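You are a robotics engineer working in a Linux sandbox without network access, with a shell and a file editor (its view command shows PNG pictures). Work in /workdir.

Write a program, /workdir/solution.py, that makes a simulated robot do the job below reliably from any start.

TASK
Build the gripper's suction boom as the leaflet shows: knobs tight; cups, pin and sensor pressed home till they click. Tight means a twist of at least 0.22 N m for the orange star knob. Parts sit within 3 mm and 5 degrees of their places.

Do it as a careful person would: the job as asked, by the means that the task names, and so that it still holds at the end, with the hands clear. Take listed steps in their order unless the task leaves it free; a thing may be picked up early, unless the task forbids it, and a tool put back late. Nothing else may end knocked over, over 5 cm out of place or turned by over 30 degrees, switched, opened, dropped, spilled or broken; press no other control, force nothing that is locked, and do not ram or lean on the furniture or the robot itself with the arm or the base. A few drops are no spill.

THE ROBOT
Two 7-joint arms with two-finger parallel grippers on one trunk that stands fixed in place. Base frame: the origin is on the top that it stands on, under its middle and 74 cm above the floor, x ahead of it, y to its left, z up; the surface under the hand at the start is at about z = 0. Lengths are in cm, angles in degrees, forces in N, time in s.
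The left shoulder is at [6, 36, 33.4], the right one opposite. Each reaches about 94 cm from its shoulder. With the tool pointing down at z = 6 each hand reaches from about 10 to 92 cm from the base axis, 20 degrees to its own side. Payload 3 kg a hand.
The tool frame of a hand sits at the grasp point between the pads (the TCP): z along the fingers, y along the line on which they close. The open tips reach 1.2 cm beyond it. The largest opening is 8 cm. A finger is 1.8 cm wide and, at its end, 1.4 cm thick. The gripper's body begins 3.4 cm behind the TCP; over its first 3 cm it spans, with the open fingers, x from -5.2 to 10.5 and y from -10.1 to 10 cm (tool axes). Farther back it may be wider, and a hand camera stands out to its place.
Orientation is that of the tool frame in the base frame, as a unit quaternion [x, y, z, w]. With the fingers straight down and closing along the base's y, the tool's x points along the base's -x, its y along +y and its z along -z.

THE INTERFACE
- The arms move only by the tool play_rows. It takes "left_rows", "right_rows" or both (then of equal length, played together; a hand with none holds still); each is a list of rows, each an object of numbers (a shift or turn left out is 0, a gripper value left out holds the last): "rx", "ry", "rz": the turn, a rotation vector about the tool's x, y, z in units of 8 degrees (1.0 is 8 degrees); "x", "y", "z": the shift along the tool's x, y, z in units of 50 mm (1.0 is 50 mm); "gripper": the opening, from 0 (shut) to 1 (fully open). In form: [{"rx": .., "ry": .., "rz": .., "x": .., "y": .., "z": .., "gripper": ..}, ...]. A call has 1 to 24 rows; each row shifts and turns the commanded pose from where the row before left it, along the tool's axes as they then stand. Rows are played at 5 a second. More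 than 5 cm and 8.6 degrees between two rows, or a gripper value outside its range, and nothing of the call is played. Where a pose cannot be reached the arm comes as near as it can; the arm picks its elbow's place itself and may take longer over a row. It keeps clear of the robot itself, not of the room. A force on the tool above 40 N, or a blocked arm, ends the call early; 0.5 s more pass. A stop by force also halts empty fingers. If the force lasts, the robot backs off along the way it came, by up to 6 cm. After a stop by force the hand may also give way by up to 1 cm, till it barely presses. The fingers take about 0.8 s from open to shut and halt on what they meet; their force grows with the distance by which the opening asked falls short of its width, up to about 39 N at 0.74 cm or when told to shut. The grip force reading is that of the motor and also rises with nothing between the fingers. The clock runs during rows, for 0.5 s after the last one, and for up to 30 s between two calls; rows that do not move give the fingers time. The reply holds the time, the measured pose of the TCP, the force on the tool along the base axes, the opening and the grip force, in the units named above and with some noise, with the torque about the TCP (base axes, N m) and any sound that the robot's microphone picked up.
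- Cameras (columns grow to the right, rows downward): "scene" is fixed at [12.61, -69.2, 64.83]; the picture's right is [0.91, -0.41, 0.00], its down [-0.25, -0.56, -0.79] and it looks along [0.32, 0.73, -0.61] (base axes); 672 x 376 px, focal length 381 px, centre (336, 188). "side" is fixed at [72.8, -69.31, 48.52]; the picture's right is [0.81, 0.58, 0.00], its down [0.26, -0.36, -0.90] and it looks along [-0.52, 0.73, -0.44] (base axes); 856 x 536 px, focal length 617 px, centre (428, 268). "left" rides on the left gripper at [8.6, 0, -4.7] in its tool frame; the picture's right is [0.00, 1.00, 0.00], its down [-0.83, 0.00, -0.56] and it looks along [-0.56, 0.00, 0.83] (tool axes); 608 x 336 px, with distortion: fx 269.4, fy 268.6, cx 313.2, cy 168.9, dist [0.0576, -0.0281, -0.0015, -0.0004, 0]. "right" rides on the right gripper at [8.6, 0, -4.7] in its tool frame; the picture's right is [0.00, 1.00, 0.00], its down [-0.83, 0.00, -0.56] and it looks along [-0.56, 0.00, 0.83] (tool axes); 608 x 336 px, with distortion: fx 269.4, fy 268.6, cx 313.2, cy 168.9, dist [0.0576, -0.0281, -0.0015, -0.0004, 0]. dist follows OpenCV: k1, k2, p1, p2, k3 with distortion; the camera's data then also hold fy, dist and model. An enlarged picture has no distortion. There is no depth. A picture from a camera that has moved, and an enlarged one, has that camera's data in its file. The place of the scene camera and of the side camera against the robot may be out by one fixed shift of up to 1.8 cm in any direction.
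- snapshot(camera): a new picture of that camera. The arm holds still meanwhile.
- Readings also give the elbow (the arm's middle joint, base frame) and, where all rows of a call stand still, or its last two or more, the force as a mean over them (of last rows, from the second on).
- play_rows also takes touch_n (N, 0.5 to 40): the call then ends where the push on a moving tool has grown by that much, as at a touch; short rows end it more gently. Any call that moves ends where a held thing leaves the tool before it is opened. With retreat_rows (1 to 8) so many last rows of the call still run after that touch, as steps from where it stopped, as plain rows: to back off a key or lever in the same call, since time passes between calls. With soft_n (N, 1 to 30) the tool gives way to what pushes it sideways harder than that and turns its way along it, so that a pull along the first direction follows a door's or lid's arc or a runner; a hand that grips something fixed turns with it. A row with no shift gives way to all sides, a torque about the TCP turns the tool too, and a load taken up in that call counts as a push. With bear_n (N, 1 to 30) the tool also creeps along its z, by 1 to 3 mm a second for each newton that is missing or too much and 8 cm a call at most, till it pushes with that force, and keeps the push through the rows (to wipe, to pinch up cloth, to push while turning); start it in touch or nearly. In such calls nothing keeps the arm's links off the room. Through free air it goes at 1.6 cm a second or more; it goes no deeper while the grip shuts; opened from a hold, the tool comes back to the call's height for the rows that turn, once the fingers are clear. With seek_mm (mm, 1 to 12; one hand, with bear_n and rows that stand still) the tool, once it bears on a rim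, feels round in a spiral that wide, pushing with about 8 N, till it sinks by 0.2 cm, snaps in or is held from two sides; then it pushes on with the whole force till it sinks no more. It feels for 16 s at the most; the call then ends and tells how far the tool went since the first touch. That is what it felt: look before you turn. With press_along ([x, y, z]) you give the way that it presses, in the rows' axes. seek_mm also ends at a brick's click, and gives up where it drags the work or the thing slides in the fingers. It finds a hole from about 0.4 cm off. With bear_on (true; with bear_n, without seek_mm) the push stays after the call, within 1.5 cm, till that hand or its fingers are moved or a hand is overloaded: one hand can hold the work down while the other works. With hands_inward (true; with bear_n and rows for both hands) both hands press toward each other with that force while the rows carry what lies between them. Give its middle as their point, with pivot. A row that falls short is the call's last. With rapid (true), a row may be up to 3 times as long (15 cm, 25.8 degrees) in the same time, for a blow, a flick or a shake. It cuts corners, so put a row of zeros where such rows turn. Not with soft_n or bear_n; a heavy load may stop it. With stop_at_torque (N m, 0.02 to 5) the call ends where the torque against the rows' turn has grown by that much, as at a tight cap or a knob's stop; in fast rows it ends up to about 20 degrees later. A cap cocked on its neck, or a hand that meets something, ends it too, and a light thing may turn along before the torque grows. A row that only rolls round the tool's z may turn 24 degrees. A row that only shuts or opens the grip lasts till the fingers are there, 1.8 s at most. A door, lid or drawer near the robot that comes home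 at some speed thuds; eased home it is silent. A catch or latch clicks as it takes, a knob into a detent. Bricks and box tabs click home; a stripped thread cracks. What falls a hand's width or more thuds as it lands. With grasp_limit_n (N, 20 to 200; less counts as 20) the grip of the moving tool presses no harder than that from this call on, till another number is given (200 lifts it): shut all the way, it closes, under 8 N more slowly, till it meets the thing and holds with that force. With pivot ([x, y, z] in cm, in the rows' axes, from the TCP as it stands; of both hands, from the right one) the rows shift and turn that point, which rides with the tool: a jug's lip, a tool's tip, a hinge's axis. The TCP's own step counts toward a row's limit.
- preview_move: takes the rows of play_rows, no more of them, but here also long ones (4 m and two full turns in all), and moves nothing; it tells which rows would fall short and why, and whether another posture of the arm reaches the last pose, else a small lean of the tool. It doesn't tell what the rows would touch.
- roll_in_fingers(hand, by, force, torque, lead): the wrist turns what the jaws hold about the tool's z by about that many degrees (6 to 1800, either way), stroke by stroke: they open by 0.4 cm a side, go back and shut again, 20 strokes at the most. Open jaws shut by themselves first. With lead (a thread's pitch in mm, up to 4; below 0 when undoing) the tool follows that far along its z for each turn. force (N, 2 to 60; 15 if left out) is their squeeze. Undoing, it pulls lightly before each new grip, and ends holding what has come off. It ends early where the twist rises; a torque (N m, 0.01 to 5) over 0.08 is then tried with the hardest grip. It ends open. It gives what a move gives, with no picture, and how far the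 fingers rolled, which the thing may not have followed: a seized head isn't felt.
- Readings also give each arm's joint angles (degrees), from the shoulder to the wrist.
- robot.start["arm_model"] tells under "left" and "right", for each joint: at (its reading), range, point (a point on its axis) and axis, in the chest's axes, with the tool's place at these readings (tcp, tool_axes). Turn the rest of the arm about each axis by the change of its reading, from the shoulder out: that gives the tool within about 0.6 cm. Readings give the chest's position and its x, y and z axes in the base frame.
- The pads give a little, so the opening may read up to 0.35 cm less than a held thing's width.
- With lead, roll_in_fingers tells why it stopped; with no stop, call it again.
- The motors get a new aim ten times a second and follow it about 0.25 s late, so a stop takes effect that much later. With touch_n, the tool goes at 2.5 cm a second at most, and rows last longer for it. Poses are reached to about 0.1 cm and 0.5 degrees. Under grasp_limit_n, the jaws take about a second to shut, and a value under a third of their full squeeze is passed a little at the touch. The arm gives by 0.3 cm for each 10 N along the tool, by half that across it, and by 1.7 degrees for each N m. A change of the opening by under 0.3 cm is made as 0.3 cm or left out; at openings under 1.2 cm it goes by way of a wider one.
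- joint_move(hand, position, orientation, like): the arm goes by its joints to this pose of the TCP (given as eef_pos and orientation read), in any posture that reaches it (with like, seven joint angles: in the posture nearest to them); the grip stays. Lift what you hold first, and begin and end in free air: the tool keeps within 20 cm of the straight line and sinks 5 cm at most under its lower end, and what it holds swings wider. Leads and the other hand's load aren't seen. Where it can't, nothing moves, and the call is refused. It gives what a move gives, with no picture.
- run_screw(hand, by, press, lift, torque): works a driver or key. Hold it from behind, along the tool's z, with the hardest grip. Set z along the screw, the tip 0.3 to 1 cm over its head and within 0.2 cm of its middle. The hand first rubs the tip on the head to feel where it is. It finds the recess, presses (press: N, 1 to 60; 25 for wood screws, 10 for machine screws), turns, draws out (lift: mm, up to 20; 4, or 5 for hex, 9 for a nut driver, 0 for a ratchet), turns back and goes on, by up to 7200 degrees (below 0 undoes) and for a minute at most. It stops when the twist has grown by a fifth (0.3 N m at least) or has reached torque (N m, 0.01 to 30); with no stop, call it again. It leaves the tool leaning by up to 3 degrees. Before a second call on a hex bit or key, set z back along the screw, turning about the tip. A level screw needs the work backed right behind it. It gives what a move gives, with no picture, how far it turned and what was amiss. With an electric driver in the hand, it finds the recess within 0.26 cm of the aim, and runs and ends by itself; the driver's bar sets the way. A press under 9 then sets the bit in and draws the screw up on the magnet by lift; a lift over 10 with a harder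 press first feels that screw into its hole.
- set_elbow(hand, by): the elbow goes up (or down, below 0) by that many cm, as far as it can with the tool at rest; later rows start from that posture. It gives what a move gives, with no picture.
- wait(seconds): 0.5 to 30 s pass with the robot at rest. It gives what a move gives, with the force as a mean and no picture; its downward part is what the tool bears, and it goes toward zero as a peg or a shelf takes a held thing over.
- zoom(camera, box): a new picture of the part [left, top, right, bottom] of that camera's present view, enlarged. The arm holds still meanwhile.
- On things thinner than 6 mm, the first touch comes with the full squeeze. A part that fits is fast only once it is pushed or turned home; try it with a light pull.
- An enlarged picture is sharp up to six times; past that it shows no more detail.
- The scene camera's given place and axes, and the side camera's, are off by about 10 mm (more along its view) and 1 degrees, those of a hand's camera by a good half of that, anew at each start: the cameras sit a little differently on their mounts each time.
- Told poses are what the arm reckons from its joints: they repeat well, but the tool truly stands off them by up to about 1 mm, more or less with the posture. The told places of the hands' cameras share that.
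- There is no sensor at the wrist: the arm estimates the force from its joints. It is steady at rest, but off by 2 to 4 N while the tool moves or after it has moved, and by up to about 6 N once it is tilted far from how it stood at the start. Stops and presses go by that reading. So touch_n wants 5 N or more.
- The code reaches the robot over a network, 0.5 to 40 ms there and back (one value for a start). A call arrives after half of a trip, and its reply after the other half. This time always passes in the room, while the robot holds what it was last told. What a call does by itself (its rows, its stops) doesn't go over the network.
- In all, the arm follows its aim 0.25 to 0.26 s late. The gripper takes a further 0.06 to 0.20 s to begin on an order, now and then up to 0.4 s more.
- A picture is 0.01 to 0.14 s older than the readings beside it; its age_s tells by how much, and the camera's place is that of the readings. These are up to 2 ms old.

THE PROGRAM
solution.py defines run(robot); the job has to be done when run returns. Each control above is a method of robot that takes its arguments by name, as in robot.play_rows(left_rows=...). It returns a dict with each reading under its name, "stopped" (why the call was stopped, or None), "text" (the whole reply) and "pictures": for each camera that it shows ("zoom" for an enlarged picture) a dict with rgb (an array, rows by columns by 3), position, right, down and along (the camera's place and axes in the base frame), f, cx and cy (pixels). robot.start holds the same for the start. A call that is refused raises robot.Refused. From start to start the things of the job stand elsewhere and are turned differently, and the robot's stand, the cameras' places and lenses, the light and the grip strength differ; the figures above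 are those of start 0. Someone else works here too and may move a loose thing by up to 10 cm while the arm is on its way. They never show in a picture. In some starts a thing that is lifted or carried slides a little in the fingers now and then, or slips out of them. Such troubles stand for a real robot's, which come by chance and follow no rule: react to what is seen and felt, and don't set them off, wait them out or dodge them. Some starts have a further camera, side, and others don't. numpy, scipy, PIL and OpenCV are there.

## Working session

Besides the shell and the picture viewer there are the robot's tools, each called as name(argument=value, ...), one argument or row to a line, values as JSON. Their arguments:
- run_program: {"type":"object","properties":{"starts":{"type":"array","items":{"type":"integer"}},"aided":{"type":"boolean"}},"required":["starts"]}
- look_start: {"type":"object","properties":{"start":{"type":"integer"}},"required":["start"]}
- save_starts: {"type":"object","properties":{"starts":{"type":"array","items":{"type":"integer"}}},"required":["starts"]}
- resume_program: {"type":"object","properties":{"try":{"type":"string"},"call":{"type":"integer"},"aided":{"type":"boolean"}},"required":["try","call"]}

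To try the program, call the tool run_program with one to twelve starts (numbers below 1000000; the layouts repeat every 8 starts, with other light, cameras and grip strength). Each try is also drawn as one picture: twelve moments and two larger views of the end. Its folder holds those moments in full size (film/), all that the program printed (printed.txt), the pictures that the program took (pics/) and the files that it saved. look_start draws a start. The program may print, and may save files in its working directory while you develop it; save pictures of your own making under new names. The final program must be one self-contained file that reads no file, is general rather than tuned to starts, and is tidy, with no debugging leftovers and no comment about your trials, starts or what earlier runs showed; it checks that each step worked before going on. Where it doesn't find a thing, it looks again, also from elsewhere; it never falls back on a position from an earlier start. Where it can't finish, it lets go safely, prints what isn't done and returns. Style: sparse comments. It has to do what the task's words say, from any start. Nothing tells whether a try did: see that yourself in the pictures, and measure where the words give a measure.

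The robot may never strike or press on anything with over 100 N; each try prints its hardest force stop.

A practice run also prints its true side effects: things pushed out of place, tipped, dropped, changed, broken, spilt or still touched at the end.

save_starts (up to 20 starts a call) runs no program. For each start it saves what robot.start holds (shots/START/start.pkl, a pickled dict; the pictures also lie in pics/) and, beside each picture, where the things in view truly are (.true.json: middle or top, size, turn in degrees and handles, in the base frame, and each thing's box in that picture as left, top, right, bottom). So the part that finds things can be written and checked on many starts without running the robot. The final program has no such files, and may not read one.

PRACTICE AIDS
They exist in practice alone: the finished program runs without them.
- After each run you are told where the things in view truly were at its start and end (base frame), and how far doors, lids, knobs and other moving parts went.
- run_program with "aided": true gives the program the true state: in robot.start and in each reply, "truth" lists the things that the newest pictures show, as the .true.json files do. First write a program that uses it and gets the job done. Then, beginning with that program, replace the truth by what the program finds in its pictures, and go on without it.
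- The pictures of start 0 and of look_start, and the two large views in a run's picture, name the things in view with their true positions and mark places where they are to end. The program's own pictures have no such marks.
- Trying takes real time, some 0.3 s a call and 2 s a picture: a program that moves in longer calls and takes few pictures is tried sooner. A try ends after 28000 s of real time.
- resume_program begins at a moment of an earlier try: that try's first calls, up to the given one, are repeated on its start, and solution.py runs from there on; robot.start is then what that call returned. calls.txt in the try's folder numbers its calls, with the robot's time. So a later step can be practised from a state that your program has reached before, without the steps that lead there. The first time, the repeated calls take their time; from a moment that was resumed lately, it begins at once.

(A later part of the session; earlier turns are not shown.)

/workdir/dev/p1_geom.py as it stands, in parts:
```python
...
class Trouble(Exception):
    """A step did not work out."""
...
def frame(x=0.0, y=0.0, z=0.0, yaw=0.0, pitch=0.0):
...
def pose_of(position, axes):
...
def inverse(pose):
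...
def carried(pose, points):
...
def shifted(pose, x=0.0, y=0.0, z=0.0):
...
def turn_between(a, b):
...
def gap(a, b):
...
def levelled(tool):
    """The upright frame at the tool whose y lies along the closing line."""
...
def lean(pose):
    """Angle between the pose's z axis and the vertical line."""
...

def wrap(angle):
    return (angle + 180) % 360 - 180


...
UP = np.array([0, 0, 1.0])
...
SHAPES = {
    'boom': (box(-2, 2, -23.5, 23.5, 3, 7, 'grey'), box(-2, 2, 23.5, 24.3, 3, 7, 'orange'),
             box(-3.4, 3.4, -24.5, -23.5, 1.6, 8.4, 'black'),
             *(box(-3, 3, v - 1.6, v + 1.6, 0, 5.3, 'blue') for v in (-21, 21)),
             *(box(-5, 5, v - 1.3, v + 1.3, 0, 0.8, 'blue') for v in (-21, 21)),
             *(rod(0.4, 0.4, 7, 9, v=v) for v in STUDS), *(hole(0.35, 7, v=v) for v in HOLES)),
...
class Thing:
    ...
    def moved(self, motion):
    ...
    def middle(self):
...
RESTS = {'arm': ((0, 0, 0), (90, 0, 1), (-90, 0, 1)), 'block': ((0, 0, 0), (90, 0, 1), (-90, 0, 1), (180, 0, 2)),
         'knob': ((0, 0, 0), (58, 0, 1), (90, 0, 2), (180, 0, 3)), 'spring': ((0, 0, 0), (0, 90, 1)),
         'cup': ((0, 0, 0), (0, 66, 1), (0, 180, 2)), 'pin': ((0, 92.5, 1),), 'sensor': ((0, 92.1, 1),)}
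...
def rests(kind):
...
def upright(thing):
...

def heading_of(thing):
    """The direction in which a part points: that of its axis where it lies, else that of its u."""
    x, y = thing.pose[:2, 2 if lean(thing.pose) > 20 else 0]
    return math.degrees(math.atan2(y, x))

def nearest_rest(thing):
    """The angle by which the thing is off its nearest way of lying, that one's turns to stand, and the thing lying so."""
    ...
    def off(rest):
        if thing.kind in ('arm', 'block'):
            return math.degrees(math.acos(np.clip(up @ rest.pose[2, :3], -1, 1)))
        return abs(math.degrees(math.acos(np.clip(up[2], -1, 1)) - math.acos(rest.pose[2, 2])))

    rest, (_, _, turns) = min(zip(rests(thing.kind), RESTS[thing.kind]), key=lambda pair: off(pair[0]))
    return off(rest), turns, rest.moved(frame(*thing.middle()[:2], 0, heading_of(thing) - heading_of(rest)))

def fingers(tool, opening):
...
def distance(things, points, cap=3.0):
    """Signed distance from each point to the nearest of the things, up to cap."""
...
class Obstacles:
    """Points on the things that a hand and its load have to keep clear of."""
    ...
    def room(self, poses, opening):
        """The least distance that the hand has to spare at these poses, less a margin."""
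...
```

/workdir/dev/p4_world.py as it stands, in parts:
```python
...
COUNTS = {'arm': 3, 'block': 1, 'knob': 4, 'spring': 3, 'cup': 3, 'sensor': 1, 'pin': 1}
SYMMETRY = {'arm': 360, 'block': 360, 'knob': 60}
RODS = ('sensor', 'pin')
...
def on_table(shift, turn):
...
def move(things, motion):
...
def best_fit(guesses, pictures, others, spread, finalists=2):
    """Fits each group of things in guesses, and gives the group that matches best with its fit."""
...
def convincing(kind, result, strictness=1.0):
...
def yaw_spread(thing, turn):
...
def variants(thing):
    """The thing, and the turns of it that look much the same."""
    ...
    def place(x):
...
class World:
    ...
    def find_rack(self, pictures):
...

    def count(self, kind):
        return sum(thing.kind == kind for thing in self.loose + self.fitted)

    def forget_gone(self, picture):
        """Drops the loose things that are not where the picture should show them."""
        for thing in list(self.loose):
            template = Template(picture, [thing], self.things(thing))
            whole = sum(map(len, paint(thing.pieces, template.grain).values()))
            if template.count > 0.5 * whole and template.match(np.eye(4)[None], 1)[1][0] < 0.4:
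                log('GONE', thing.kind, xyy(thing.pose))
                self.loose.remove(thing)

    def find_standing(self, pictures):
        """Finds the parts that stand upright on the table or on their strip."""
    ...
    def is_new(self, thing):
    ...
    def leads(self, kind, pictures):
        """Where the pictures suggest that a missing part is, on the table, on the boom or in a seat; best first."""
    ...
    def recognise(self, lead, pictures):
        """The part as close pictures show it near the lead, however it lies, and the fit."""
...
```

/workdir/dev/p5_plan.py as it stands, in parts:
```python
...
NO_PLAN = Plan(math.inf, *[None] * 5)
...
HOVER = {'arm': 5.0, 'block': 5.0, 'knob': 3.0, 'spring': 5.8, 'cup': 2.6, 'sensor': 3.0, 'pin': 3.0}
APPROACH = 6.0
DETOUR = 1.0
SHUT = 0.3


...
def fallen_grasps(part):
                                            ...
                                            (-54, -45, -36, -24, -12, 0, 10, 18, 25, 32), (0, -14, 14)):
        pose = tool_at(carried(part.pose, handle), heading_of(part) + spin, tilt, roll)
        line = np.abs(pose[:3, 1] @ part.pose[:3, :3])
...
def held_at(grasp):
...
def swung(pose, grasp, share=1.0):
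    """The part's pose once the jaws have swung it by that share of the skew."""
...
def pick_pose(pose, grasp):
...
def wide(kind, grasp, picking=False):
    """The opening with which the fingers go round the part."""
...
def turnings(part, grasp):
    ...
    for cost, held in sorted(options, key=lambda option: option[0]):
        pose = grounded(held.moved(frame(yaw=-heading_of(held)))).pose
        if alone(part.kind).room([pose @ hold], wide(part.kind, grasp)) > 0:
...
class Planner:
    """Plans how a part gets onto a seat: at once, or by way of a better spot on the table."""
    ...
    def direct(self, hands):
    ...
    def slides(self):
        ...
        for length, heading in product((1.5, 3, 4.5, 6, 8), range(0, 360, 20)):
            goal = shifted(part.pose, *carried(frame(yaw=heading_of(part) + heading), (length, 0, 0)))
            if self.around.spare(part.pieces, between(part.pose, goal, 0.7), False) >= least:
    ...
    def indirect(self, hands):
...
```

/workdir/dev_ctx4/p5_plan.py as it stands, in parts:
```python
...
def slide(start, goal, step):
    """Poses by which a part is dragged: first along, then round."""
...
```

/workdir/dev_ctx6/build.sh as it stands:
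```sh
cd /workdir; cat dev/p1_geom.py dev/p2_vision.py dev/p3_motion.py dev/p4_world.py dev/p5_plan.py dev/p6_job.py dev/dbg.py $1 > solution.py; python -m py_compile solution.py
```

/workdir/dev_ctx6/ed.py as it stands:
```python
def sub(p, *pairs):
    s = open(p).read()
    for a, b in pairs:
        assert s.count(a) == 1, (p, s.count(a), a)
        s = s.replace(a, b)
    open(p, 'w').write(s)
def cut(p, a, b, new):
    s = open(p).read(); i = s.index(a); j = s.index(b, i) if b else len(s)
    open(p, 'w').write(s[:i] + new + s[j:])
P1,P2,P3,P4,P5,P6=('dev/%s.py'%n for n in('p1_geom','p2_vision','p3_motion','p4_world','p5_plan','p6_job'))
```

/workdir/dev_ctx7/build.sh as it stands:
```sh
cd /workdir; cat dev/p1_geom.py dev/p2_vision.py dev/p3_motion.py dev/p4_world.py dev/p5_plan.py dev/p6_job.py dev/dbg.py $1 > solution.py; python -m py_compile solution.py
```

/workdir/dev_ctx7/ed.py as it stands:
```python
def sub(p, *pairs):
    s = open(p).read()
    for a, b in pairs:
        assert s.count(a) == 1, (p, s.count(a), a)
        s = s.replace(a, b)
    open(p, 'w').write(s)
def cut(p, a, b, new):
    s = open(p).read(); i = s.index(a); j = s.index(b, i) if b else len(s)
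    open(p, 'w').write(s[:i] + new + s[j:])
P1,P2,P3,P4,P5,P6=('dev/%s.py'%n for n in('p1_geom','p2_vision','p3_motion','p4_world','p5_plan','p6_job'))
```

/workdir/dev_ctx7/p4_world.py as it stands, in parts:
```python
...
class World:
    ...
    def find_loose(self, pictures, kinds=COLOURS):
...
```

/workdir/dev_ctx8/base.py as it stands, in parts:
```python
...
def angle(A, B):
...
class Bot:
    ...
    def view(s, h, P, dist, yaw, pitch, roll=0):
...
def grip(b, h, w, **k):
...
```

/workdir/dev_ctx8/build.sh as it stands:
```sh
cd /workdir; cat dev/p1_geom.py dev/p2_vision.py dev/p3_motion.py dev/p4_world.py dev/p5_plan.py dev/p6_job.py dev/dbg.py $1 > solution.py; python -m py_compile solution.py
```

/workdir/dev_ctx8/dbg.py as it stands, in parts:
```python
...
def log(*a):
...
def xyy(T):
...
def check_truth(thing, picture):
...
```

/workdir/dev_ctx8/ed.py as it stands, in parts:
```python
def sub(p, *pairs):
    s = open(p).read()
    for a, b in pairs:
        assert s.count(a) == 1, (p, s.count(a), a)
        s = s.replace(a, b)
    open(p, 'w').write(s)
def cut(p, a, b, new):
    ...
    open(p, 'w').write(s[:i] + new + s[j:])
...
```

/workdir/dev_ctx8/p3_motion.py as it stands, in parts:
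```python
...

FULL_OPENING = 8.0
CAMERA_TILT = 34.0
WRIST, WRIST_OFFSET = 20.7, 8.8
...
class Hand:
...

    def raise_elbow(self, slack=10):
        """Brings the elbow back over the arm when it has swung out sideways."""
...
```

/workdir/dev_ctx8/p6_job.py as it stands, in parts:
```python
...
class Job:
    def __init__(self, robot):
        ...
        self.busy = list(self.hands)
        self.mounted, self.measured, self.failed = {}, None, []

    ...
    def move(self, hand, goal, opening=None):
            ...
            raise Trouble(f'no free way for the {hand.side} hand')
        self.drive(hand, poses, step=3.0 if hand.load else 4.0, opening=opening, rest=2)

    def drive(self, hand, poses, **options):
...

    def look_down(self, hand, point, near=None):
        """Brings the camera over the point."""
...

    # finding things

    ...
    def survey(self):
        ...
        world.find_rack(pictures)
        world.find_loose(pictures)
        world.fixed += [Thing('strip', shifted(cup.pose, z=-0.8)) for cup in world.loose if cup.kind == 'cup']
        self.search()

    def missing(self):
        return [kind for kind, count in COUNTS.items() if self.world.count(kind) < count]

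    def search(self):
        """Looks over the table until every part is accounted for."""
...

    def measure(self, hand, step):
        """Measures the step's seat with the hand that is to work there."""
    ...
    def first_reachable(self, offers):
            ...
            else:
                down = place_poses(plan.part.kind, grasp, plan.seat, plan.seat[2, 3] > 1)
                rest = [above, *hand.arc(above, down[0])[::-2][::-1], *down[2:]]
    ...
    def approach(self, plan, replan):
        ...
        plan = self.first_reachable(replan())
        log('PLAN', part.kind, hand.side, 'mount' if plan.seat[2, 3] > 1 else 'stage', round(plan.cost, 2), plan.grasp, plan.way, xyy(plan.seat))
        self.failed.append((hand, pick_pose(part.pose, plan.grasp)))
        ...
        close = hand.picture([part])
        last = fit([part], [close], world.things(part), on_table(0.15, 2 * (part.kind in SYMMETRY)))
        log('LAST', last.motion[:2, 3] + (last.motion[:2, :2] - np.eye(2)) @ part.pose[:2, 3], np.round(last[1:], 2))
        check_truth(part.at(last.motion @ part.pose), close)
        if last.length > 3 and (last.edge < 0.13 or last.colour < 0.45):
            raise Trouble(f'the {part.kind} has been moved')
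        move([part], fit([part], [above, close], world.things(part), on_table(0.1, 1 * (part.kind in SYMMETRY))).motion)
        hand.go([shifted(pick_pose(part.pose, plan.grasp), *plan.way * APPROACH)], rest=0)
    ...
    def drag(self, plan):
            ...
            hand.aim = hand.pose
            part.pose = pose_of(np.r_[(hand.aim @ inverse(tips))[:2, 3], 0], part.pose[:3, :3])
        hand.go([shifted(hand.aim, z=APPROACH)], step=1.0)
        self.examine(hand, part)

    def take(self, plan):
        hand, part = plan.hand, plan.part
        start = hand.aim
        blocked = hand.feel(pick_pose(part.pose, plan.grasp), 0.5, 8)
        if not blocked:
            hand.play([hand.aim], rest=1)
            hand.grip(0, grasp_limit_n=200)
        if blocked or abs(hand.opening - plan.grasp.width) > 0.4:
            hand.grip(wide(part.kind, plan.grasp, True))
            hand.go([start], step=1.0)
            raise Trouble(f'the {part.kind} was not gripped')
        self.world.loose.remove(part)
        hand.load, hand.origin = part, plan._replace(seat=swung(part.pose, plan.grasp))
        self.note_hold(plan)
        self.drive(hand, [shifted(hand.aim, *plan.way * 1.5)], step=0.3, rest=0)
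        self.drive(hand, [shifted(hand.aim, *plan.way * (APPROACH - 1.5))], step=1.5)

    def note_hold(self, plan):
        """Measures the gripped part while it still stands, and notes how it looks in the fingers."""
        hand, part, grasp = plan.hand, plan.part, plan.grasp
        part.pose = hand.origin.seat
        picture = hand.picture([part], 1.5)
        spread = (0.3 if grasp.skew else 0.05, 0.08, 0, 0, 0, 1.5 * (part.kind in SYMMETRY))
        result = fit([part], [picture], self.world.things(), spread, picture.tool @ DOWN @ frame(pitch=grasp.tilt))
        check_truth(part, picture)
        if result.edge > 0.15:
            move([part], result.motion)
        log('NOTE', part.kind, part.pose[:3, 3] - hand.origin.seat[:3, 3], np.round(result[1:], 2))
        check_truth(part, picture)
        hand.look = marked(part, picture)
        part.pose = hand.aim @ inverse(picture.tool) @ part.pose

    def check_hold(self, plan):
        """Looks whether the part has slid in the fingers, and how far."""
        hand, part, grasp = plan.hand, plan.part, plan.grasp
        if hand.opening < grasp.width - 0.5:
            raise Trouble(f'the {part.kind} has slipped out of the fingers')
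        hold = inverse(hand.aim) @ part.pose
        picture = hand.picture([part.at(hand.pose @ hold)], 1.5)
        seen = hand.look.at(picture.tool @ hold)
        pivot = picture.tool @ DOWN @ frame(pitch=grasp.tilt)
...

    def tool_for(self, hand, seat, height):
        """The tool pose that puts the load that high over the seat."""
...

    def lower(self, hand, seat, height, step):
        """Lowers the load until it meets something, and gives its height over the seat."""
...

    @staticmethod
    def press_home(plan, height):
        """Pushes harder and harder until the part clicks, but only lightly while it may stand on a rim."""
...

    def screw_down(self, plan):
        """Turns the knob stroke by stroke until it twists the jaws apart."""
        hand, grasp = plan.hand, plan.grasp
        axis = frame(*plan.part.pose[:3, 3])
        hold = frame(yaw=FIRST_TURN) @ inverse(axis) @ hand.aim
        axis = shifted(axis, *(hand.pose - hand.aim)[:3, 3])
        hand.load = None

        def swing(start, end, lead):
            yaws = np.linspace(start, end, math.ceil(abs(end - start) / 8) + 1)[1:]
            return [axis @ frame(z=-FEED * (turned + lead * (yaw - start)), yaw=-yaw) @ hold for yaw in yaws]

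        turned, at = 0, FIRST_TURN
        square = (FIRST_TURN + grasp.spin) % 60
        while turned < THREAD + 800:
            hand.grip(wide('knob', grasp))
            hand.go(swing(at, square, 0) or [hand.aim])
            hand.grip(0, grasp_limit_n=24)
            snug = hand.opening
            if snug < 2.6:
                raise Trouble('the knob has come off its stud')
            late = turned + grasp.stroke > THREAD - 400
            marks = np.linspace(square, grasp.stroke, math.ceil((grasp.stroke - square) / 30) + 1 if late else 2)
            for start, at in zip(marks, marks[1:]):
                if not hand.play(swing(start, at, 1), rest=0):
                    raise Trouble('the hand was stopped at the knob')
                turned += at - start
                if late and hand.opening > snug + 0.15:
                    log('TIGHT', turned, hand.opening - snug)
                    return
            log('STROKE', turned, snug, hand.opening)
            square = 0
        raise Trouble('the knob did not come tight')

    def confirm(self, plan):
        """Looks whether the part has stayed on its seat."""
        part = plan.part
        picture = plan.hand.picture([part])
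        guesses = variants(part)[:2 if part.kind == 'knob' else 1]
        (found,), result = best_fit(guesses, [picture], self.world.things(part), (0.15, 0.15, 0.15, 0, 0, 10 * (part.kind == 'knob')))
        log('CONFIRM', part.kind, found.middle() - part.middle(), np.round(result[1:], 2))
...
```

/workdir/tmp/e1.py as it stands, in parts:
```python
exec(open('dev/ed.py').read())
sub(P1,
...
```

```bash
cd /workdir && cat > tmp/e2.py <<'EOF'
exec(open('dev/ed.py').read())
sub(P3,
('''    def raise_elbow(self, slack=10):''', '''    def holds(self):
        return self.opening > max(SHUT, self.held_width - 0.9)

    def raise_elbow(self, slack=10):'''),
("FULL_OPENING = 8.0\n", "FULL_OPENING, SHUT = 8.0, 0.3\n"),
)
sub(P5, ("SHUT = 0.3\n", ""))
sub(P6,
("self.mounted, self.measured, self.failed = {}, None, []", '''self.mounted, self.measured = {}, None
        self.failed, self.doubts, self.remarks = [], [], []
        self.tidied, self.unfound = Counter(), 0'''),
('''        self.drive(hand, poses, step=3.0 if hand.load else 4.0, opening=opening, rest=2)
''', '''        fence = self.world.fence.pose[1, 3]
        stride = 6 if not hand.load and fence - hand.shoulder[1] < 27 else len(poses)
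        for first in range(0, len(poses), stride):
            hand.raise_elbow(3 if hand.reading('elbow')[1] > fence - 21 else 10)
            self.drive(hand, poses[first:first + stride], step=3.0 if hand.load else 4.0, opening=opening, rest=2)
'''))
cut(P6, "    def look_down(", "    # finding things", '''    def look_at(self, hands, point, fault, spans=(21, 27, 34)):
        """Aims one of the hands' cameras at the point and gives that hand; fault(hand, pose, sight line) rates a view."""
        options = []
        for hand, span, tilt, yaw in product(hands, spans, (-48, -34, -20, -5, 10, 22), range(0, 360, 15)):
            pose = hand.viewing(point, span, yaw, tilt)
            cost = hand.strain(pose) + (span - spans[0]) / 6 + 0.7 * (hand not in self.busy)
            if cost < math.inf:
                line = frame(yaw=yaw, pitch=-tilt - CAMERA_TILT)[:3, 2]
                options.append((cost + fault(hand, pose, tuple(line)), hand, pose))
        tries, around = Counter(), self.world.around()
        for _, hand, pose in sorted(options, key=lambda option: option[0]):
            if tries[hand] < 8 and hand.room(around, [pose], hand.opening) > 1.2:
                tries[hand] += 1
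                with suppress(Trouble):
                    self.travel(hand, pose)
                    return hand
        raise Trouble('no hand finds a place to look from')

    def look_down(self, hand, point, near=None, hidden=lambda line: 0):
        """Brings the camera over the point, with the hand turned much as in the pose near."""
        roll = hand.polar(hand.aim if near is None else near)[3]
        self.look_at([hand], point, lambda _, pose, line: (
            angle(line, UP) / 10 + abs(hand.polar(pose)[3] - roll) / 100 + 8 * hidden(line)))

    def hiding(self, thing):
        """A function that tells what share of the thing is hidden along a sight line."""
        points, others = thing.points(1.0)[::3], self.world.things(thing)
        rays = np.arange(0.5, 14, 0.5)[:, None]
        return lru_cache(None)(lambda line: (distance(others, points[:, None] + rays * line, 0.0).min(1) < -0.1).mean())

''')
sub(P1, ("def wrap(angle):\n    return (angle + 180) % 360 - 180", '''def angle(a, b):
    return math.degrees(math.acos(np.clip(np.dot(a, b), -1, 1)))


def wrap(degrees):
    return (degrees + 180) % 360 - 180'''),
('''        if thing.kind in ('arm', 'block'):
            return math.degrees(math.acos(np.clip(up @ rest.pose[2, :3], -1, 1)))
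        return abs(math.degrees(math.acos(np.clip(up[2], -1, 1)) - math.acos(rest.pose[2, 2])))
''', '''        rest_up = rest.pose[2, :3]
        return angle(up, rest_up) if thing.kind in ('arm', 'block') else abs(angle(up, UP) - angle(rest_up, UP))
'''))
cut(P6, "        world.find_loose(pictures)\n        world.fixed +=", "    def measure(", '''        world.find_standing(pictures)
        cups = [cup.at(cup.pose) for cup in world.loose if cup.kind == 'cup']
        world.fixed += [Thing('strip', shifted(cup.pose, z=-0.8)) for cup in cups]
        world.homes += cups

    def glance(self, hand, point):
        self.look_at([hand], point, lambda _, pose, line: angle(line, UP) / 10, (34, 28, 42))
        return [hand.picture()]

    def side_views(self):
        """Pictures that show what is under the boom and under the parts on it."""
        boom, pictures = self.world.boom.pose, []
        for side, v in product((-1, 1), (-15, 0, 15)):
            wanted = boom[:3, :3] @ (0.83 * side, 0, 0.56)
            with suppress(Trouble):
                hand = self.look_at(self.hands, carried(boom, (side, v, 1)), lambda _, pose, line: angle(line, wanted) / 4)
                pictures.append(hand.picture())
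        return pictures

    def doubt(self, thing):
        """Takes the thing off the lists until it has been identified anew."""
        for things in (self.world.loose, self.world.fitted):
            if thing in things:
                things.remove(thing)
        self.doubts.append(thing)

    def identify(self, lead):
        """Looks at the lead from two directions, and enters the part if it is there."""
        world, hidden, pictures = self.world, self.hiding(lead), []

        def fault(hand, pose, line):
            alike = sum(max(0, 30 - angle(line, -picture.camera[:3, 2])) for picture in pictures)
            return 8 * hidden(line) + angle(line, UP) / 25 + alike / 7

        world.phantoms.append(lead)
        with suppress(Trouble):
            for _ in range(2):
                pictures.append(self.look_at(self.hands, lead.middle(), fault).picture([lead], 2.5))
        world.phantoms.remove(lead)
        if pictures:
            part, result = world.recognise(lead, pictures)
            check_truth(part, pictures[-1])
            if convincing(part.kind, result) and world.is_new(part):
                self.enter(part)

    def enter(self, part):
        step = self.step_at(part)
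        slipped_on = step and part.kind in ('arm', 'block', 'spring') and gap(part.pose, self.seat(step)) < 0.4
        if step in self.mounted or slipped_on:
            self.mounted[step] = part
        (self.world.fitted if step in self.mounted else self.world.loose).append(part)
        log('ENTER', part.kind, part.middle(), step, step in self.mounted)

    def search(self):
        """Looks for the parts that are not accounted for: where they were last, then farther afield."""
        world, hand = self.world, self.busy[-1]
        last = hand.aim[:3, 3] * (1, 1, 0)
        with suppress(Trouble):
            self.move(hand, shifted(hand.aim, z=max(0, 24 - hand.aim[2, 3])))
        world.phantoms = [Thing(step.kind, shifted(self.seat(step), z=0.5 * ENTRY[step.kind][0] * (step.kind in ('knob', 'cup', *RODS))))
                          for step in self.open_steps() if step.kind in world.missing() and self.host(step)]
        try:
            while self.doubts:
                self.identify(self.doubts.pop())
            for look in (lambda: self.glance(hand, last), self.overview, self.side_views,
                         lambda: self.overview(-4), lambda: self.overview(4)):
                if world.missing():
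                    with suppress(Trouble):
                        self.follow_up(look())
        finally:
            world.phantoms = []
        self.unfound = len(world.missing())

    def follow_up(self, pictures):
        world = self.world
        for picture in pictures:
            world.forget_gone(picture)
        if not world.rack:
            world.find_rack(pictures)
        for kind in dict.fromkeys(world.missing()):
            for lead in world.leads(kind, pictures)[:3 + world.missing().count(kind) + 3 * (kind in RODS)]:
                if kind in world.missing() and world.is_new(lead):
                    self.identify(lead)

    def examine(self, hand, thing, near=None):
        """Measures the thing's pose from above."""
        world = self.world
        if upright(thing):
            self.look_down(hand, carried(thing.pose, (thing.pieces[0].u, 0, thing.pieces[0].z1)), near)
        else:
            self.look_down(hand, thing.middle(), near, self.hiding(thing))
        if thing in world.loose and world.forget_gone(hand.picture()):
            raise Trouble('something has been moved')
        picture = hand.picture([thing])
        guesses = variants(thing) if thing in world.loose else [[thing.at(thing.pose)]]
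        (found,), result = best_fit(guesses, [picture], world.things(thing), on_table(0.4, yaw_spread(thing, 6)))
        log('EXAMINE', thing.kind, xyy(thing.pose), '->', xyy(found.pose), np.round(result[1:], 2))
        check_truth(found, picture)
        if not convincing(thing.kind, result, 0.75):
            self.doubt(thing)
            raise Trouble(f'the {thing.kind} is not where it was')
        thing.pose = found.pose
        return picture

    def host(self, step):
        """What the step's part goes onto, if that is in its place."""
        if step in SADDLES.values():
            return self.world.boom
        saddle = self.mounted.get(SADDLES[step.stud])
        return saddle if saddle in self.world.fitted else None

    def seat(self, step):
        return (self.host(step).pose if self.host(step) else self.seat(SADDLES[step.stud])) @ frame(*step.place)

    def step_at(self, part):
        """The open step at whose seat the part stands, if there is one."""
        for step in self.open_steps():
            if step.kind == part.kind and self.host(step) and part.pose[2, 2] > 0.99:
                x, y, z = carried(inverse(self.seat(step)), part.pose[:3, 3])
                turned = step in SADDLES.values() and angle(part.pose[:3, 0], self.seat(step)[:3, 0]) > 8
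                if math.hypot(x, y) < 0.6 and abs(z) < 1.5 and not turned:
                    return step
        return None

''')
sub(P4, ('''    def count(self, kind):
        return sum(thing.kind == kind for thing in self.loose + self.fitted)
''', '''    def missing(self):
        """The kind of each part that is not accounted for."""
        return list((Counter(COUNTS) - Counter(thing.kind for thing in self.loose + self.fitted)).elements())
'''),
('''        """Drops the loose things that are not where the picture should show them."""
        for thing in list(self.loose):
''', '''        """Drops the loose things that are not where the picture should show them, and tells whether there were any."""
        known = list(self.loose)
        for thing in known:
'''),
("                self.loose.remove(thing)\n", "                self.loose.remove(thing)\n        return self.loose != known\n"))
sub(P6,
("plan.seat, plan.seat[2, 3] > 1)", "plan.seat, plan.final)"),
("'mount' if plan.seat[2, 3] > 1 else 'stage', round(plan.cost, 2), plan.grasp,", "'mount' if plan.final else 'stage', round(plan.cost, 2), np.array(plan.grasp[:8]), plan.grasp.use, np.array(plan.grasp.hold or plan.grasp.roll), 'lean %.0f %.0f' % (lean(pick_pose(part.pose, plan.grasp)), lean(plan.seat @ held_at(plan.grasp))),"),
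("on_table(0.15, 2 * (part.kind in SYMMETRY))", "on_table(0.15, yaw_spread(part, 2))"),
('''        if last.length > 3 and (last.edge < 0.13 or last.colour < 0.45):
''', '''        if last.length > 3 and last.colour < (0.45 if last.edge < 0.13 else 0.25):
            self.doubt(part)
'''),
("on_table(0.1, 1 * (part.kind in SYMMETRY))", "on_table(0.1, yaw_spread(part, 1))"),
('''            part.pose = pose_of(np.r_[(hand.aim @ inverse(tips))[:2, 3], 0], part.pose[:3, :3])
        hand.go([shifted(hand.aim, z=APPROACH)], step=1.0)
        self.examine(hand, part)
''', '''            part.pose = shifted(part.pose, *(hand.aim - part.pose @ tips)[:2, 3])
        hand.go([shifted(hand.aim, z=APPROACH)], step=1.0)
        if plan.grasp.hold:
            self.doubt(part)
        else:
            self.examine(hand, part)
'''))
cut(P6, "    def take(self, plan):", "    def tool_for(", '''    def take(self, plan):
        hand, part, grasp = plan.hand, plan.part, plan.grasp
        start = hand.aim
        blocked = hand.feel(pick_pose(part.pose, grasp), 0.5, 8)
        if not blocked:
            hand.play([hand.aim], rest=1)
            hand.grip(0, grasp_limit_n=200)
        if blocked or hand.opening < 0.6 or abs(hand.opening - grasp.width) > (0.4 if plan.final or not grasp.hold else 9):
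            self.doubt(part)
            hand.grip(wide(part.kind, grasp, True))
            hand.go([start], step=1.0)
            raise Trouble(f'the {part.kind} was not gripped')
        self.world.loose.remove(part)
        part.pose = swung(part.pose, grasp)
        hand.load, hand.held_width, hand.origin = part, hand.opening, plan._replace(seat=part.pose)
        if plan.way[2] < 0.5:
            hand.origin = plan._replace(seat=shifted(part.pose, *plan.way[:2] * APPROACH), way=UP)
        self.note_hold(plan)
        self.drive(hand, [shifted(hand.aim, *plan.way * 1.5)], step=0.3, rest=0)
        self.drive(hand, [shifted(hand.aim, *plan.way * (APPROACH - 1.5))], step=1.5)

    def note_hold(self, plan):
        """Measures the gripped part before it is lifted, and notes how it looks in the fingers."""
        hand, part = plan.hand, plan.part
        picture = hand.picture([part], 1.5)
        spread = (0.3 if plan.grasp.skew else 0.05, 0.08, 0, 0, 0, yaw_spread(part, 1.5) * (part.kind not in RODS))
        result = fit([part], [picture], self.world.things(), spread, levelled(picture.tool))
        check_truth(part, picture)
        log('NOTE', part.kind, carried(result.motion, part.middle()) - part.middle(), np.round(result[1:], 2))
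        if result.edge > 0.15:
            move([part], result.motion)
        check_truth(part, picture)
        part.pieces = SHAPES[part.kind]
        hand.look = marked(part, picture)
        part.pose = hand.aim @ inverse(picture.tool) @ part.pose

    def check_hold(self, plan):
        """Looks whether the part has slid in the fingers, and how far."""
        hand, part = plan.hand, plan.part
        if not hand.holds():
            raise Trouble(f'the {part.kind} has slipped out of the fingers')
        hold = inverse(hand.aim) @ part.pose
        picture = hand.picture([part.at(hand.pose @ hold)], 1.5)
        seen = hand.look.at(picture.tool @ hold)
        pivot = levelled(picture.tool)
        still, *slides = (fit([seen], [picture], [], (0.2 * k, 0.03, 0.25 * k, 0.3 * k, 3 * k, 2 * k * (part.kind == 'arm')), pivot, 14)
                          for k in (0.15, 1, 2, 4))
        slid = max(slides, key=lambda slide: slide.edge)
        for r in (still, slid):
            change = inverse(pivot) @ r.motion @ pivot
            log('HOLD', part.kind, change[:3, 3], turn_between(np.eye(4), change), np.round(r[1:], 2))
        check_truth(seen, picture)
        if slid.edge > max(0.25, 1.25 * still.edge):
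            log('SLID')
            check_truth(seen.at(slid.motion @ seen.pose), picture)
            part.pose = hand.aim @ inverse(picture.tool) @ slid.motion @ seen.pose

''')
cut(P6, "    def lower(", "    @staticmethod\n    def press_home", '''    def lower(self, hand, seat, height, step, force=6.0):
        """Lowers the load until it meets something, and gives its height over the seat."""
        hold = inverse(hand.aim) @ hand.load.pose
        hand.feel(self.tool_for(hand, seat, height), step, force)
        hand.load.pose = hand.aim @ hold
        if not hand.holds():
            raise Trouble(f'the {hand.load.kind} has slipped out of the fingers')
        return (hand.pose @ hold)[2, 3] - seat[2, 3]

    def let_go(self, plan, way=UP):
        hand, part = plan.hand, plan.part
        hand.grip(wide(part.kind, plan.grasp))
        hand.load, part.pose = None, plan.seat
        hand.go([shifted(hand.aim, *way * 5)], step=1.2)

    def set_down(self, plan, way=UP):
        hand, part, made_up = plan.hand, plan.part, bool(plan.grasp.hold)
        self.travel(hand, self.tool_for(hand, shifted(plan.seat, *way * 3), 0))
        if not made_up:
            self.check_hold(plan)
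        if self.lower(hand, shifted(plan.seat, *way * 0.8), 0, 0.5, 10) < 0.3:
            self.lower(hand, plan.seat, -0.1 if made_up else 0.05, 0.06)
        if made_up:
            self.doubts.append(nearest_rest(part.at(plan.seat))[2])
        else:
            self.world.loose.append(part)
        self.let_go(plan, -hand.aim[:3, 2] if made_up else way)

    def insert(self, plan, fasten=None):
        """Brings the part down onto its seat, feeling round for the way in; fasten(plan, height) tells whether it took."""
        hand, part, seat = plan.hand, plan.part, plan.seat
        clear, stop = ENTRY[part.kind]
        self.travel(hand, self.tool_for(hand, seat, HOVER[part.kind]))
        for attempt in range(16):
            if attempt % 4 == 0:
                self.drive(hand, [self.tool_for(hand, seat, HOVER[part.kind])], step=1.0, rest=2)
                self.check_hold(plan)
            aim = shifted(seat, *carried(frame(yaw=137.5 * attempt), (0.07 * math.sqrt(attempt), 0, 0)))
            height = self.lower(hand, aim, clear + 0.6, 0.5, 10)
            hand.sounds.clear()
            if height < clear + 0.9:
                self.drive(hand, [hand.aim], rest=0)
                height = self.lower(hand, aim, stop - 0.7, 0.1)
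            log('HEIGHT', part.kind, attempt, round(height, 2))
            hold = inverse(hand.aim) @ part.pose
            if stop - 0.4 < height < clear + 0.3 and (fasten(plan, height) if fasten else height < stop + 0.4):
                return
            part.pose = hand.aim @ hold
            self.drive(hand, [shifted(hand.aim, z=max(0.5, clear + 0.6 - height))], step=0.3, rest=0)
        raise Trouble(f'the {part.kind} does not go onto its seat')

''')
cut(P6, "    def screw_down(", None, '''    def screw_down(self, plan):
        """Turns the knob stroke by stroke until it twists the jaws apart, and tells whether it did."""
        hand, grasp = plan.hand, plan.grasp
        axis = frame(*(plan.part.pose + hand.pose - hand.aim)[:2, 3], plan.seat[2, 3] + ENTRY['knob'][1])
        hold = pose_of((0, 0, 0), plan.seat[:3, :3]) @ held_at(grasp)
        hand.load = None

        def swing(start, end, lead):
            yaws = np.linspace(start, end, max(1, math.ceil(abs(end - start) / 8)) + 1)[1:]
            return [axis @ frame(z=-FEED * (turned + lead * (yaw - start)), yaw=-yaw) @ hold for yaw in yaws]

        turned, at, misses = 0, FIRST_TURN, 0
        square = (FIRST_TURN + grasp.spin) % 60
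        while turned < THREAD + 800 and misses < 12:
            hand.grip(wide('knob', grasp))
            hand.go(swing(at, square, 0))
            hand.grip(0, grasp_limit_n=24)
            snug, at = hand.opening, square
            if snug < 2.6:
                raise Trouble('the knob has come off its stud')
            if snug > 3.1:
                misses += 1
                square = (square + (-1) ** misses * np.interp(snug, (3.0, 3.18, 3.32, 3.4), (0, 10, 20, 30))) % 60
                log('ASKANCE', snug, square)
                continue
            late = turned + grasp.stroke > THREAD - 400
            for mark in np.linspace(square, grasp.stroke, math.ceil((grasp.stroke - square) / 30) + 1 if late else 2)[1:]:
                if not hand.play(swing(at, mark, 1), rest=0):
                    misses += 1
                    mark += wrap(-heading_of(hand.pose @ inverse(hold)) - mark)
                    turned, at = turned + mark - at, mark
                    break
                turned, at = turned + mark - at, mark
                if late and hand.opening > snug + 0.15:
                    log('TIGHT', turned, hand.opening - snug)
                    return True
            log('STROKE', turned, snug, hand.opening)
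            square = round(at, 3) % 60 if at != grasp.stroke else 0
        return False

    def confirm(self, plan):
        """Looks whether the part has stayed on its seat."""
        part = plan.part
        picture = plan.hand.picture([part])
        guesses = variants(part)[:2 if part.kind == 'knob' else 1]
        (found,), result = best_fit(guesses, [picture], self.world.things(part), (0.15, 0.15, 0.15, 0, 0, 10 * (part.kind == 'knob')))
        log('CONFIRM', part.kind, found.middle() - part.middle(), np.round(result[1:], 2))
        check_truth(part, picture)
        if not convincing(part.kind, result, 0.75):
            self.examine(plan.hand, part)

    def mount(self, plan, step):
        kind = plan.part.kind
        self.take(plan)
        self.insert(plan, {'knob': self.start_thread, **dict.fromkeys(('cup', *RODS), self.press_home)}.get(kind))
        try:
            if kind == 'knob' and not self.screw_down(plan):
                self.remarks.append(f'Not done: the knob on stud {step.stud} was not felt to come tight')
            self.mounted[step] = plan.part
            self.world.fitted.append(plan.part)
        finally:
            self.let_go(plan)
        self.confirm(plan)

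    def relocate(self, plan, planner):
        plan = self.approach(plan, lambda: planner().indirect([plan.hand]))
        if plan.grasp.use == 'drag':
            self.drag(plan)
        else:
            self.take(plan)
            self.set_down(plan)

    def unload(self):
        """Puts what a hand still holds back where it was taken from."""
        for hand in self.hands:
            if hand.load:
                hand.play([hand.aim], rest=2)
                part, origin = hand.load, hand.origin
                if not hand.holds():
                    hand.load = None
                elif upright(part.at(origin.seat)) and origin.seat[2, 3] > 0.3:
                    self.insert(origin)
                    self.doubts.append(part)
                    self.let_go(origin)
                else:
                    self.set_down(origin, origin.way)
                    if part in self.world.loose:
                        self.doubt(part)

    # the whole job

    def open_steps(self):
        return [step for step in STEPS if self.mounted.get(step) not in self.world.fitted]

    def tidy(self):
        """Stands up a fallen part, or moves one that is in the way or would be shut in; tells whether there was one."""
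        world = self.world
        coming = [Thing(step.kind, self.seat(step)) for step in self.open_steps() if step.kind in SYMMETRY]
        for part in sorted((thing for thing in world.loose if self.tidied[thing] < 2), key=self.tidied.__getitem__):
            self.tidied[part] += 1
            saddle = part.kind in ('arm', 'block')
            seat = next((self.seat(step) for step in self.open_steps() if step.kind == part.kind and saddle),
                        shifted(self.seat(SADDLES[3]), z=6))

            def planner():
                later = [thing for thing in world.things(part) if thing in world.fitted or thing.kind not in ('arm', 'block')]
                return Planner(self.hands, world, part, seat, None if saddle else Obstacles([*later, *coming, world.fence]))

            fallen = not upright(part) and part.kind not in RODS
            on_boom = part.points()[:, 2].min() > 3 and not self.step_at(part)
            at_risk = part.kind in ('knob', 'spring') and any(thing.kind != 'knob' for thing in coming)
            if fallen or on_boom or at_risk and next(planner().direct(self.hands), NO_PLAN).cost > 4:
                self.relocate(self.first_reachable(planner().indirect(self.hands)), planner)
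                return True
            self.tidied[part] = 2
        return False

    def work_on(self, step, detours):
        """Mounts a part for the step, or else gets one into a better place; tells which it did."""
        parts = [thing for thing in self.world.loose if thing.kind == step.kind]
        parts = [part for part in parts if self.step_at(part) == step] or parts
        try:
            plan = self.first_reachable(self.offers(parts, self.seat(step), detours))
        except Trouble:
            for part in parts:
                self.doubt(part)
            raise

        def planner():
            return Planner(self.hands, self.world, plan.part, self.seat(step))

        if plan.final:
            self.measure(plan.hand, step)
            self.mount(self.approach(plan, lambda: planner().direct([plan.hand])), step)
        else:
            self.relocate(plan, planner)
        return plan.final

    def build(self):
        self.survey()
        world, attempts, detours = self.world, Counter(), Counter()
        for _ in range(120):
            if not self.open_steps():
                return
            try:
                self.unload()
                needed = self.open_steps()[0].kind
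                if self.doubts or len(world.missing()) > self.unfound or all(thing.kind != needed for thing in world.loose):
                    self.search()
                elif self.tidied.total() > 70 or not self.tidy():
                    step = self.open_steps()[0]
                    attempts[step] += 1
                    detours[step] += not self.work_on(step, detours[step])
                    self.failed.clear()
            except Trouble as trouble:
                log('TROUBLE', trouble)
                self.measured = None
        raise Trouble('gave up')

    def finish(self):
        self.unload()
        for hand in self.hands:
            self.park(hand)
''')
EOF
python tmp/e2.py && sh dev/build.sh && python --version
```

```text
Python 3.13.15
```

```bash
cd /workdir && cat > tmp/e3.py <<'EOF'
exec(open('dev/ed.py').read())
sub(P1, ('''def heading_of(thing):
    """The direction in which a part points: that of its axis where it lies, else that of its u."""
    x, y = thing.pose[:2, 2 if lean(thing.pose) > 20 else 0]''', '''def heading_of(pose):
    """The direction in which a part points: that of its axis where it lies, else that of its u."""
    x, y = pose[:2, 2 if lean(pose) > 20 else 0]'''),
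("heading_of(thing) - heading_of(rest)", "heading_of(thing.pose) - heading_of(rest.pose)"))
sub(P5, ("heading_of(part) + spin", "heading_of(part.pose) + spin"), ("-heading_of(held)", "-heading_of(held.pose)"), ("heading_of(part) + heading", "heading_of(part.pose) + heading"))
sub(P4, ("            if template.count > 0.5 * whole and", "            if thing.kind not in RODS and template.count > 0.5 * whole and"))
sub(P6,
("                self.drive(hand, [hand.aim], rest=0)\n", ""),
('''Thing(step.kind, shifted(self.seat(step), z=0.5 * ENTRY[step.kind][0] * (step.kind in ('knob', 'cup', *RODS))))
                          for step in self.open_steps() if''', '''Thing(step.kind, self.seat(step)) for step in self.open_steps()
                          if'''),
("                if world.missing():\n                    with", "                if self.lacking():\n                    with"),
("    def search(self):", '''    def stuck(self):
        """Whether no part for the next step is known."""
        return any(all(thing.kind != step.kind for thing in self.world.loose) for step in self.open_steps()[:1])

    def lacking(self):
        return len(self.world.missing()) > self.unfound or self.stuck()

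    def search(self):'''))
cut(P6, "        turned, at, misses = 0", "    def confirm(", '''        def turn_to(mark, lead):
            """Gives the angle that the hand got to."""
            if hand.play(swing(at, mark, lead), rest=1 - lead):
                return mark
            mishaps.append(mark)
            return mark + wrap(-heading_of(hand.pose @ inverse(hold)) - mark)

        turned, at, mishaps = 0, FIRST_TURN, []
        square = (FIRST_TURN + grasp.spin) % 60
        while turned < THREAD + 800 and len(mishaps) < 12:
            hand.grip(wide('knob', grasp))
            at = turn_to(square, 0)
            if at != square:
                continue
            hand.grip(0, grasp_limit_n=24)
            snug = hand.opening
            if snug < 2.6:
                raise Trouble('the knob has come off its stud')
            if snug > 3.1:
                mishaps.append(square)
                square = (square + (-1) ** len(mishaps) * np.interp(snug, (3.0, 3.18, 3.32, 3.4), (0, 10, 20, 30))) % 60
                log('ASKANCE', snug, square)
                continue
            late = turned + grasp.stroke > THREAD - 400
            for mark in np.linspace(square, grasp.stroke, math.ceil((grasp.stroke - square) / 30) + 1 if late else 2)[1:]:
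                reached = turn_to(mark, 1)
                turned, at = turned + reached - at, reached
                if late and hand.opening > snug + 0.15:
                    log('TIGHT', turned, hand.opening - snug)
                    return True
                if at != mark:
                    break
            log('STROKE', turned, snug, hand.opening)
            square = at % 60
        return False

''')
cut(P6, "    def build(self):", "    def finish(", '''    def build(self):
        self.survey()
        effort, detours = Counter(), Counter()
        while self.open_steps():
            step = self.open_steps()[0]
            effort[step] += 1
            if effort[step] > 45:
                raise Trouble(f'the {step.kind} could not be brought to stud {step.stud}')
            try:
                self.unload()
                if self.doubts or self.lacking():
                    self.search()
                    effort[step] += 15 * self.stuck()
                elif not self.tidy():
                    detours[step] += not self.work_on(step, detours[step])
                    self.failed.clear()
            except Trouble as trouble:
                log('TROUBLE', trouble)
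                self.measured = None

''')
EOF
python tmp/e3.py && sh dev/build.sh && cat > dev/t23.py <<'EOF'
# offline: planning for fallen parts
import sys; args=sys.argv[1:]; sys.argv=sys.argv[:1]; __name__='x'
exec(open('dev/sim.py').read())
def setup(n, phase):
    j=Sim(R(0)); j.v=0; j.parts,j.leaf=truth(n),json.load(open('tmp/leaf.json'))[n]; j.survey(); W=j.world
    for st in STEPS[:phase]:
        t=[t for t in W.loose if t.kind==st.kind][0]; W.loose.remove(t); t.pose=j.seat(st); W.fitted.append(t); j.mounted[st]=t
    return j
PH={'arm':1,'block':3,'knob':5,'spring':9,'cup':12,'sensor':14,'pin':15}
def place(j,kind,k,u,v,yaw):
    W=j.world; W.loose.remove([t for t in W.loose if t.kind==kind][0])
    t=rests(kind)[k].moved(W.boom.pose@frame(u,v,0,yaw))
    if distance(W.things(),t.points(0.4)).min()<0.02: return None
    W.loose.append(t); return t
def desc(p): return '%s %s c%.1f w%.1f lean %.0f->%.0f way%s'%(p.hand.side[0],'M' if p.final else p.grasp.use,p.cost,p.grasp.width,lean(pick_pose(p.part.pose,p.grasp)),lean(p.seat@held_at(p.grasp)),p.way)+('' if p.final or p.grasp.use=='drag' else ' off %.0f turns %d'%nearest_rest(p.part.at(p.seat))[:2])
if args[0]=='free':
  for kind in args[1:] or PH:
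    for k in range(len(RESTS[kind])):
        if RESTS[kind][k][2]==0: continue
        for u,v,yaw in((-12,-12,30),(12,-12,200),(8,30,100)):
            j=setup(0,PH[kind]); t=place(j,kind,k,u,v,yaw)
            if not t: continue
            t0=time.time(); p=next(j.offers([t],j.seat(STEPS[PH[kind]]),0),None)
            print(kind,k,(u,v,yaw),desc(p) if p else None,'%.0fs'%(time.time()-t0),flush=True)
EOF
export OMP_NUM_THREADS=1 OPENBLAS_NUM_THREADS=1; (timeout 550 python dev/t23.py free arm block knob > tmp/a.txt 2>&1 &  timeout 550 python dev/t23.py free spring cup sensor pin > tmp/b.txt 2>&1; wait); cat tmp/a.txt tmp/b.txt
```

```text
arm 1 (-12, -12, 30) r carry c9.4 w3.0 lean 12->12 way[0. 0. 1.] off 0 turns 1 10s
arm 1 (12, -12, 200) l carry c10.5 w5.6 lean 0->0 way[0. 0. 1.] off 0 turns 1 13s
arm 2 (-12, -12, 30) r carry c9.5 w5.5 lean 0->0 way[0. 0. 1.] off 0 turns 1 9s
arm 2 (12, -12, 200) r carry c10.6 w3.0 lean 0->0 way[0. 0. 1.] off 0 turns 1 13s
block 1 (-12, -12, 30) r carry c11.6 w1.2 lean 0->3 way[0. 0. 1.] off 3 turns 1 18s
block 1 (12, -12, 200) l carry c12.5 w3.0 lean 0->3 way[0. 0. 1.] off 3 turns 1 21s
block 1 (8, 30, 100) l carry c11.5 w1.2 lean 0->3 way[0. 0. 1.] off 3 turns 1 15s
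block 2 (-12, -12, 30) r carry c11.9 w1.2 lean 0->3 way[0. 0. 1.] off 3 turns 1 17s
block 2 (12, -12, 200) r carry c13.8 w3.0 lean 10->9 way[0.2 0.1 1. ] off 1 turns 1 21s
block 3 (-12, -12, 30) r drag c15.8 w0.3 lean 14->14 way[0. 0. 1.] 17s
block 3 (12, -12, 200) l carry c18.3 w3.6 lean 24->21 way[0.4 0.1 0.9] off 3 turns 2 16s
knob 1 (-12, -12, 30) r scoop c12.6 w3.4 lean 0->0 way[0. 0. 1.] off 0 turns 1 4s
knob 1 (12, -12, 200) r scoop c12.7 w3.4 lean 0->0 way[0. 0. 1.] off 0 turns 1 4s
knob 1 (8, 30, 100) l carry c11.3 w3.4 lean 0->0 way[0. 0. 1.] off 0 turns 1 6s
knob 2 (-12, -12, 30) r carry c12.9 w2.3 lean 0->0 way[0. 0. 1.] off 0 turns 2 5s
knob 2 (12, -12, 200) l carry c12.0 w2.3 lean 18->0 way[0. 0. 1.] off 0 turns 2 7s
knob 2 (8, 30, 100) l carry c12.5 w2.3 lean 0->0 way[0. 0. 1.] off 0 turns 2 10s
knob 3 (-12, -12, 30) r drag c15.9 w0.3 lean 14->14 way[0. 0. 1.] 7s
knob 3 (12, -12, 200) l drag c16.0 w0.3 lean 14->14 way[0. 0. 1.] 6s
knob 3 (8, 30, 100) l carry c15.6 w1.8 lean 18->48 way[0. 0. 1.] off 24 turns 2 6s
spring 1 (-12, -12, 30) r scoop c12.0 w2.4 lean 0->0 way[0. 0. 1.] off 0 turns 1 5s
spring 1 (12, -12, 200) l scoop c10.5 w2.4 lean 0->0 way[0. 0. 1.] off 0 turns 1 3s
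spring 1 (8, 30, 100) l carry c6.9 w3.2 lean 0->0 way[0. 0. 1.] off 0 turns 1 5s
cup 1 (-12, -12, 30) r carry c8.7 w4.2 lean 0->0 way[0. 0. 1.] off 0 turns 1 4s
cup 1 (12, -12, 200) l carry c8.2 w4.2 lean 10->9 way[0. 0. 1.] off 1 turns 1 9s
cup 1 (8, 30, 100) l carry c3.9 w5.0 lean 18->48 way[0. 0. 1.] off 0 turns 0 2s
cup 2 (-12, -12, 30) r carry c12.6 w4.2 lean 0->0 way[0. 0. 1.] off 0 turns 2 7s
cup 2 (12, -12, 200) r carry c11.3 w2.2 lean 0->0 way[0. 0. 1.] off 0 turns 2 17s
cup 2 (8, 30, 100) l carry c10.0 w4.2 lean 0->0 way[0. 0. 1.] off 0 turns 2 15s
sensor 0 (-12, -12, 30) r drag c16.7 w0.3 lean 14->14 way[0. 0. 1.] 3s
sensor 0 (12, -12, 200) l drag c16.5 w0.3 lean 0->0 way[0. 0. 1.] 5s
sensor 0 (8, 30, 100) l M c9.2 w1.8 lean 45->47 way[0. 0. 1.] 3s
pin 0 (-12, -12, 30) r drag c17.3 w0.3 lean 14->14 way[0. 0. 1.] 4s
pin 0 (12, -12, 200) l drag c16.2 w0.3 lean 0->0 way[0. 0. 1.] 4s
pin 0 (8, 30, 100) l drag c10.2 w0.3 lean 0->0 way[0. 0. 1.] 3s
```

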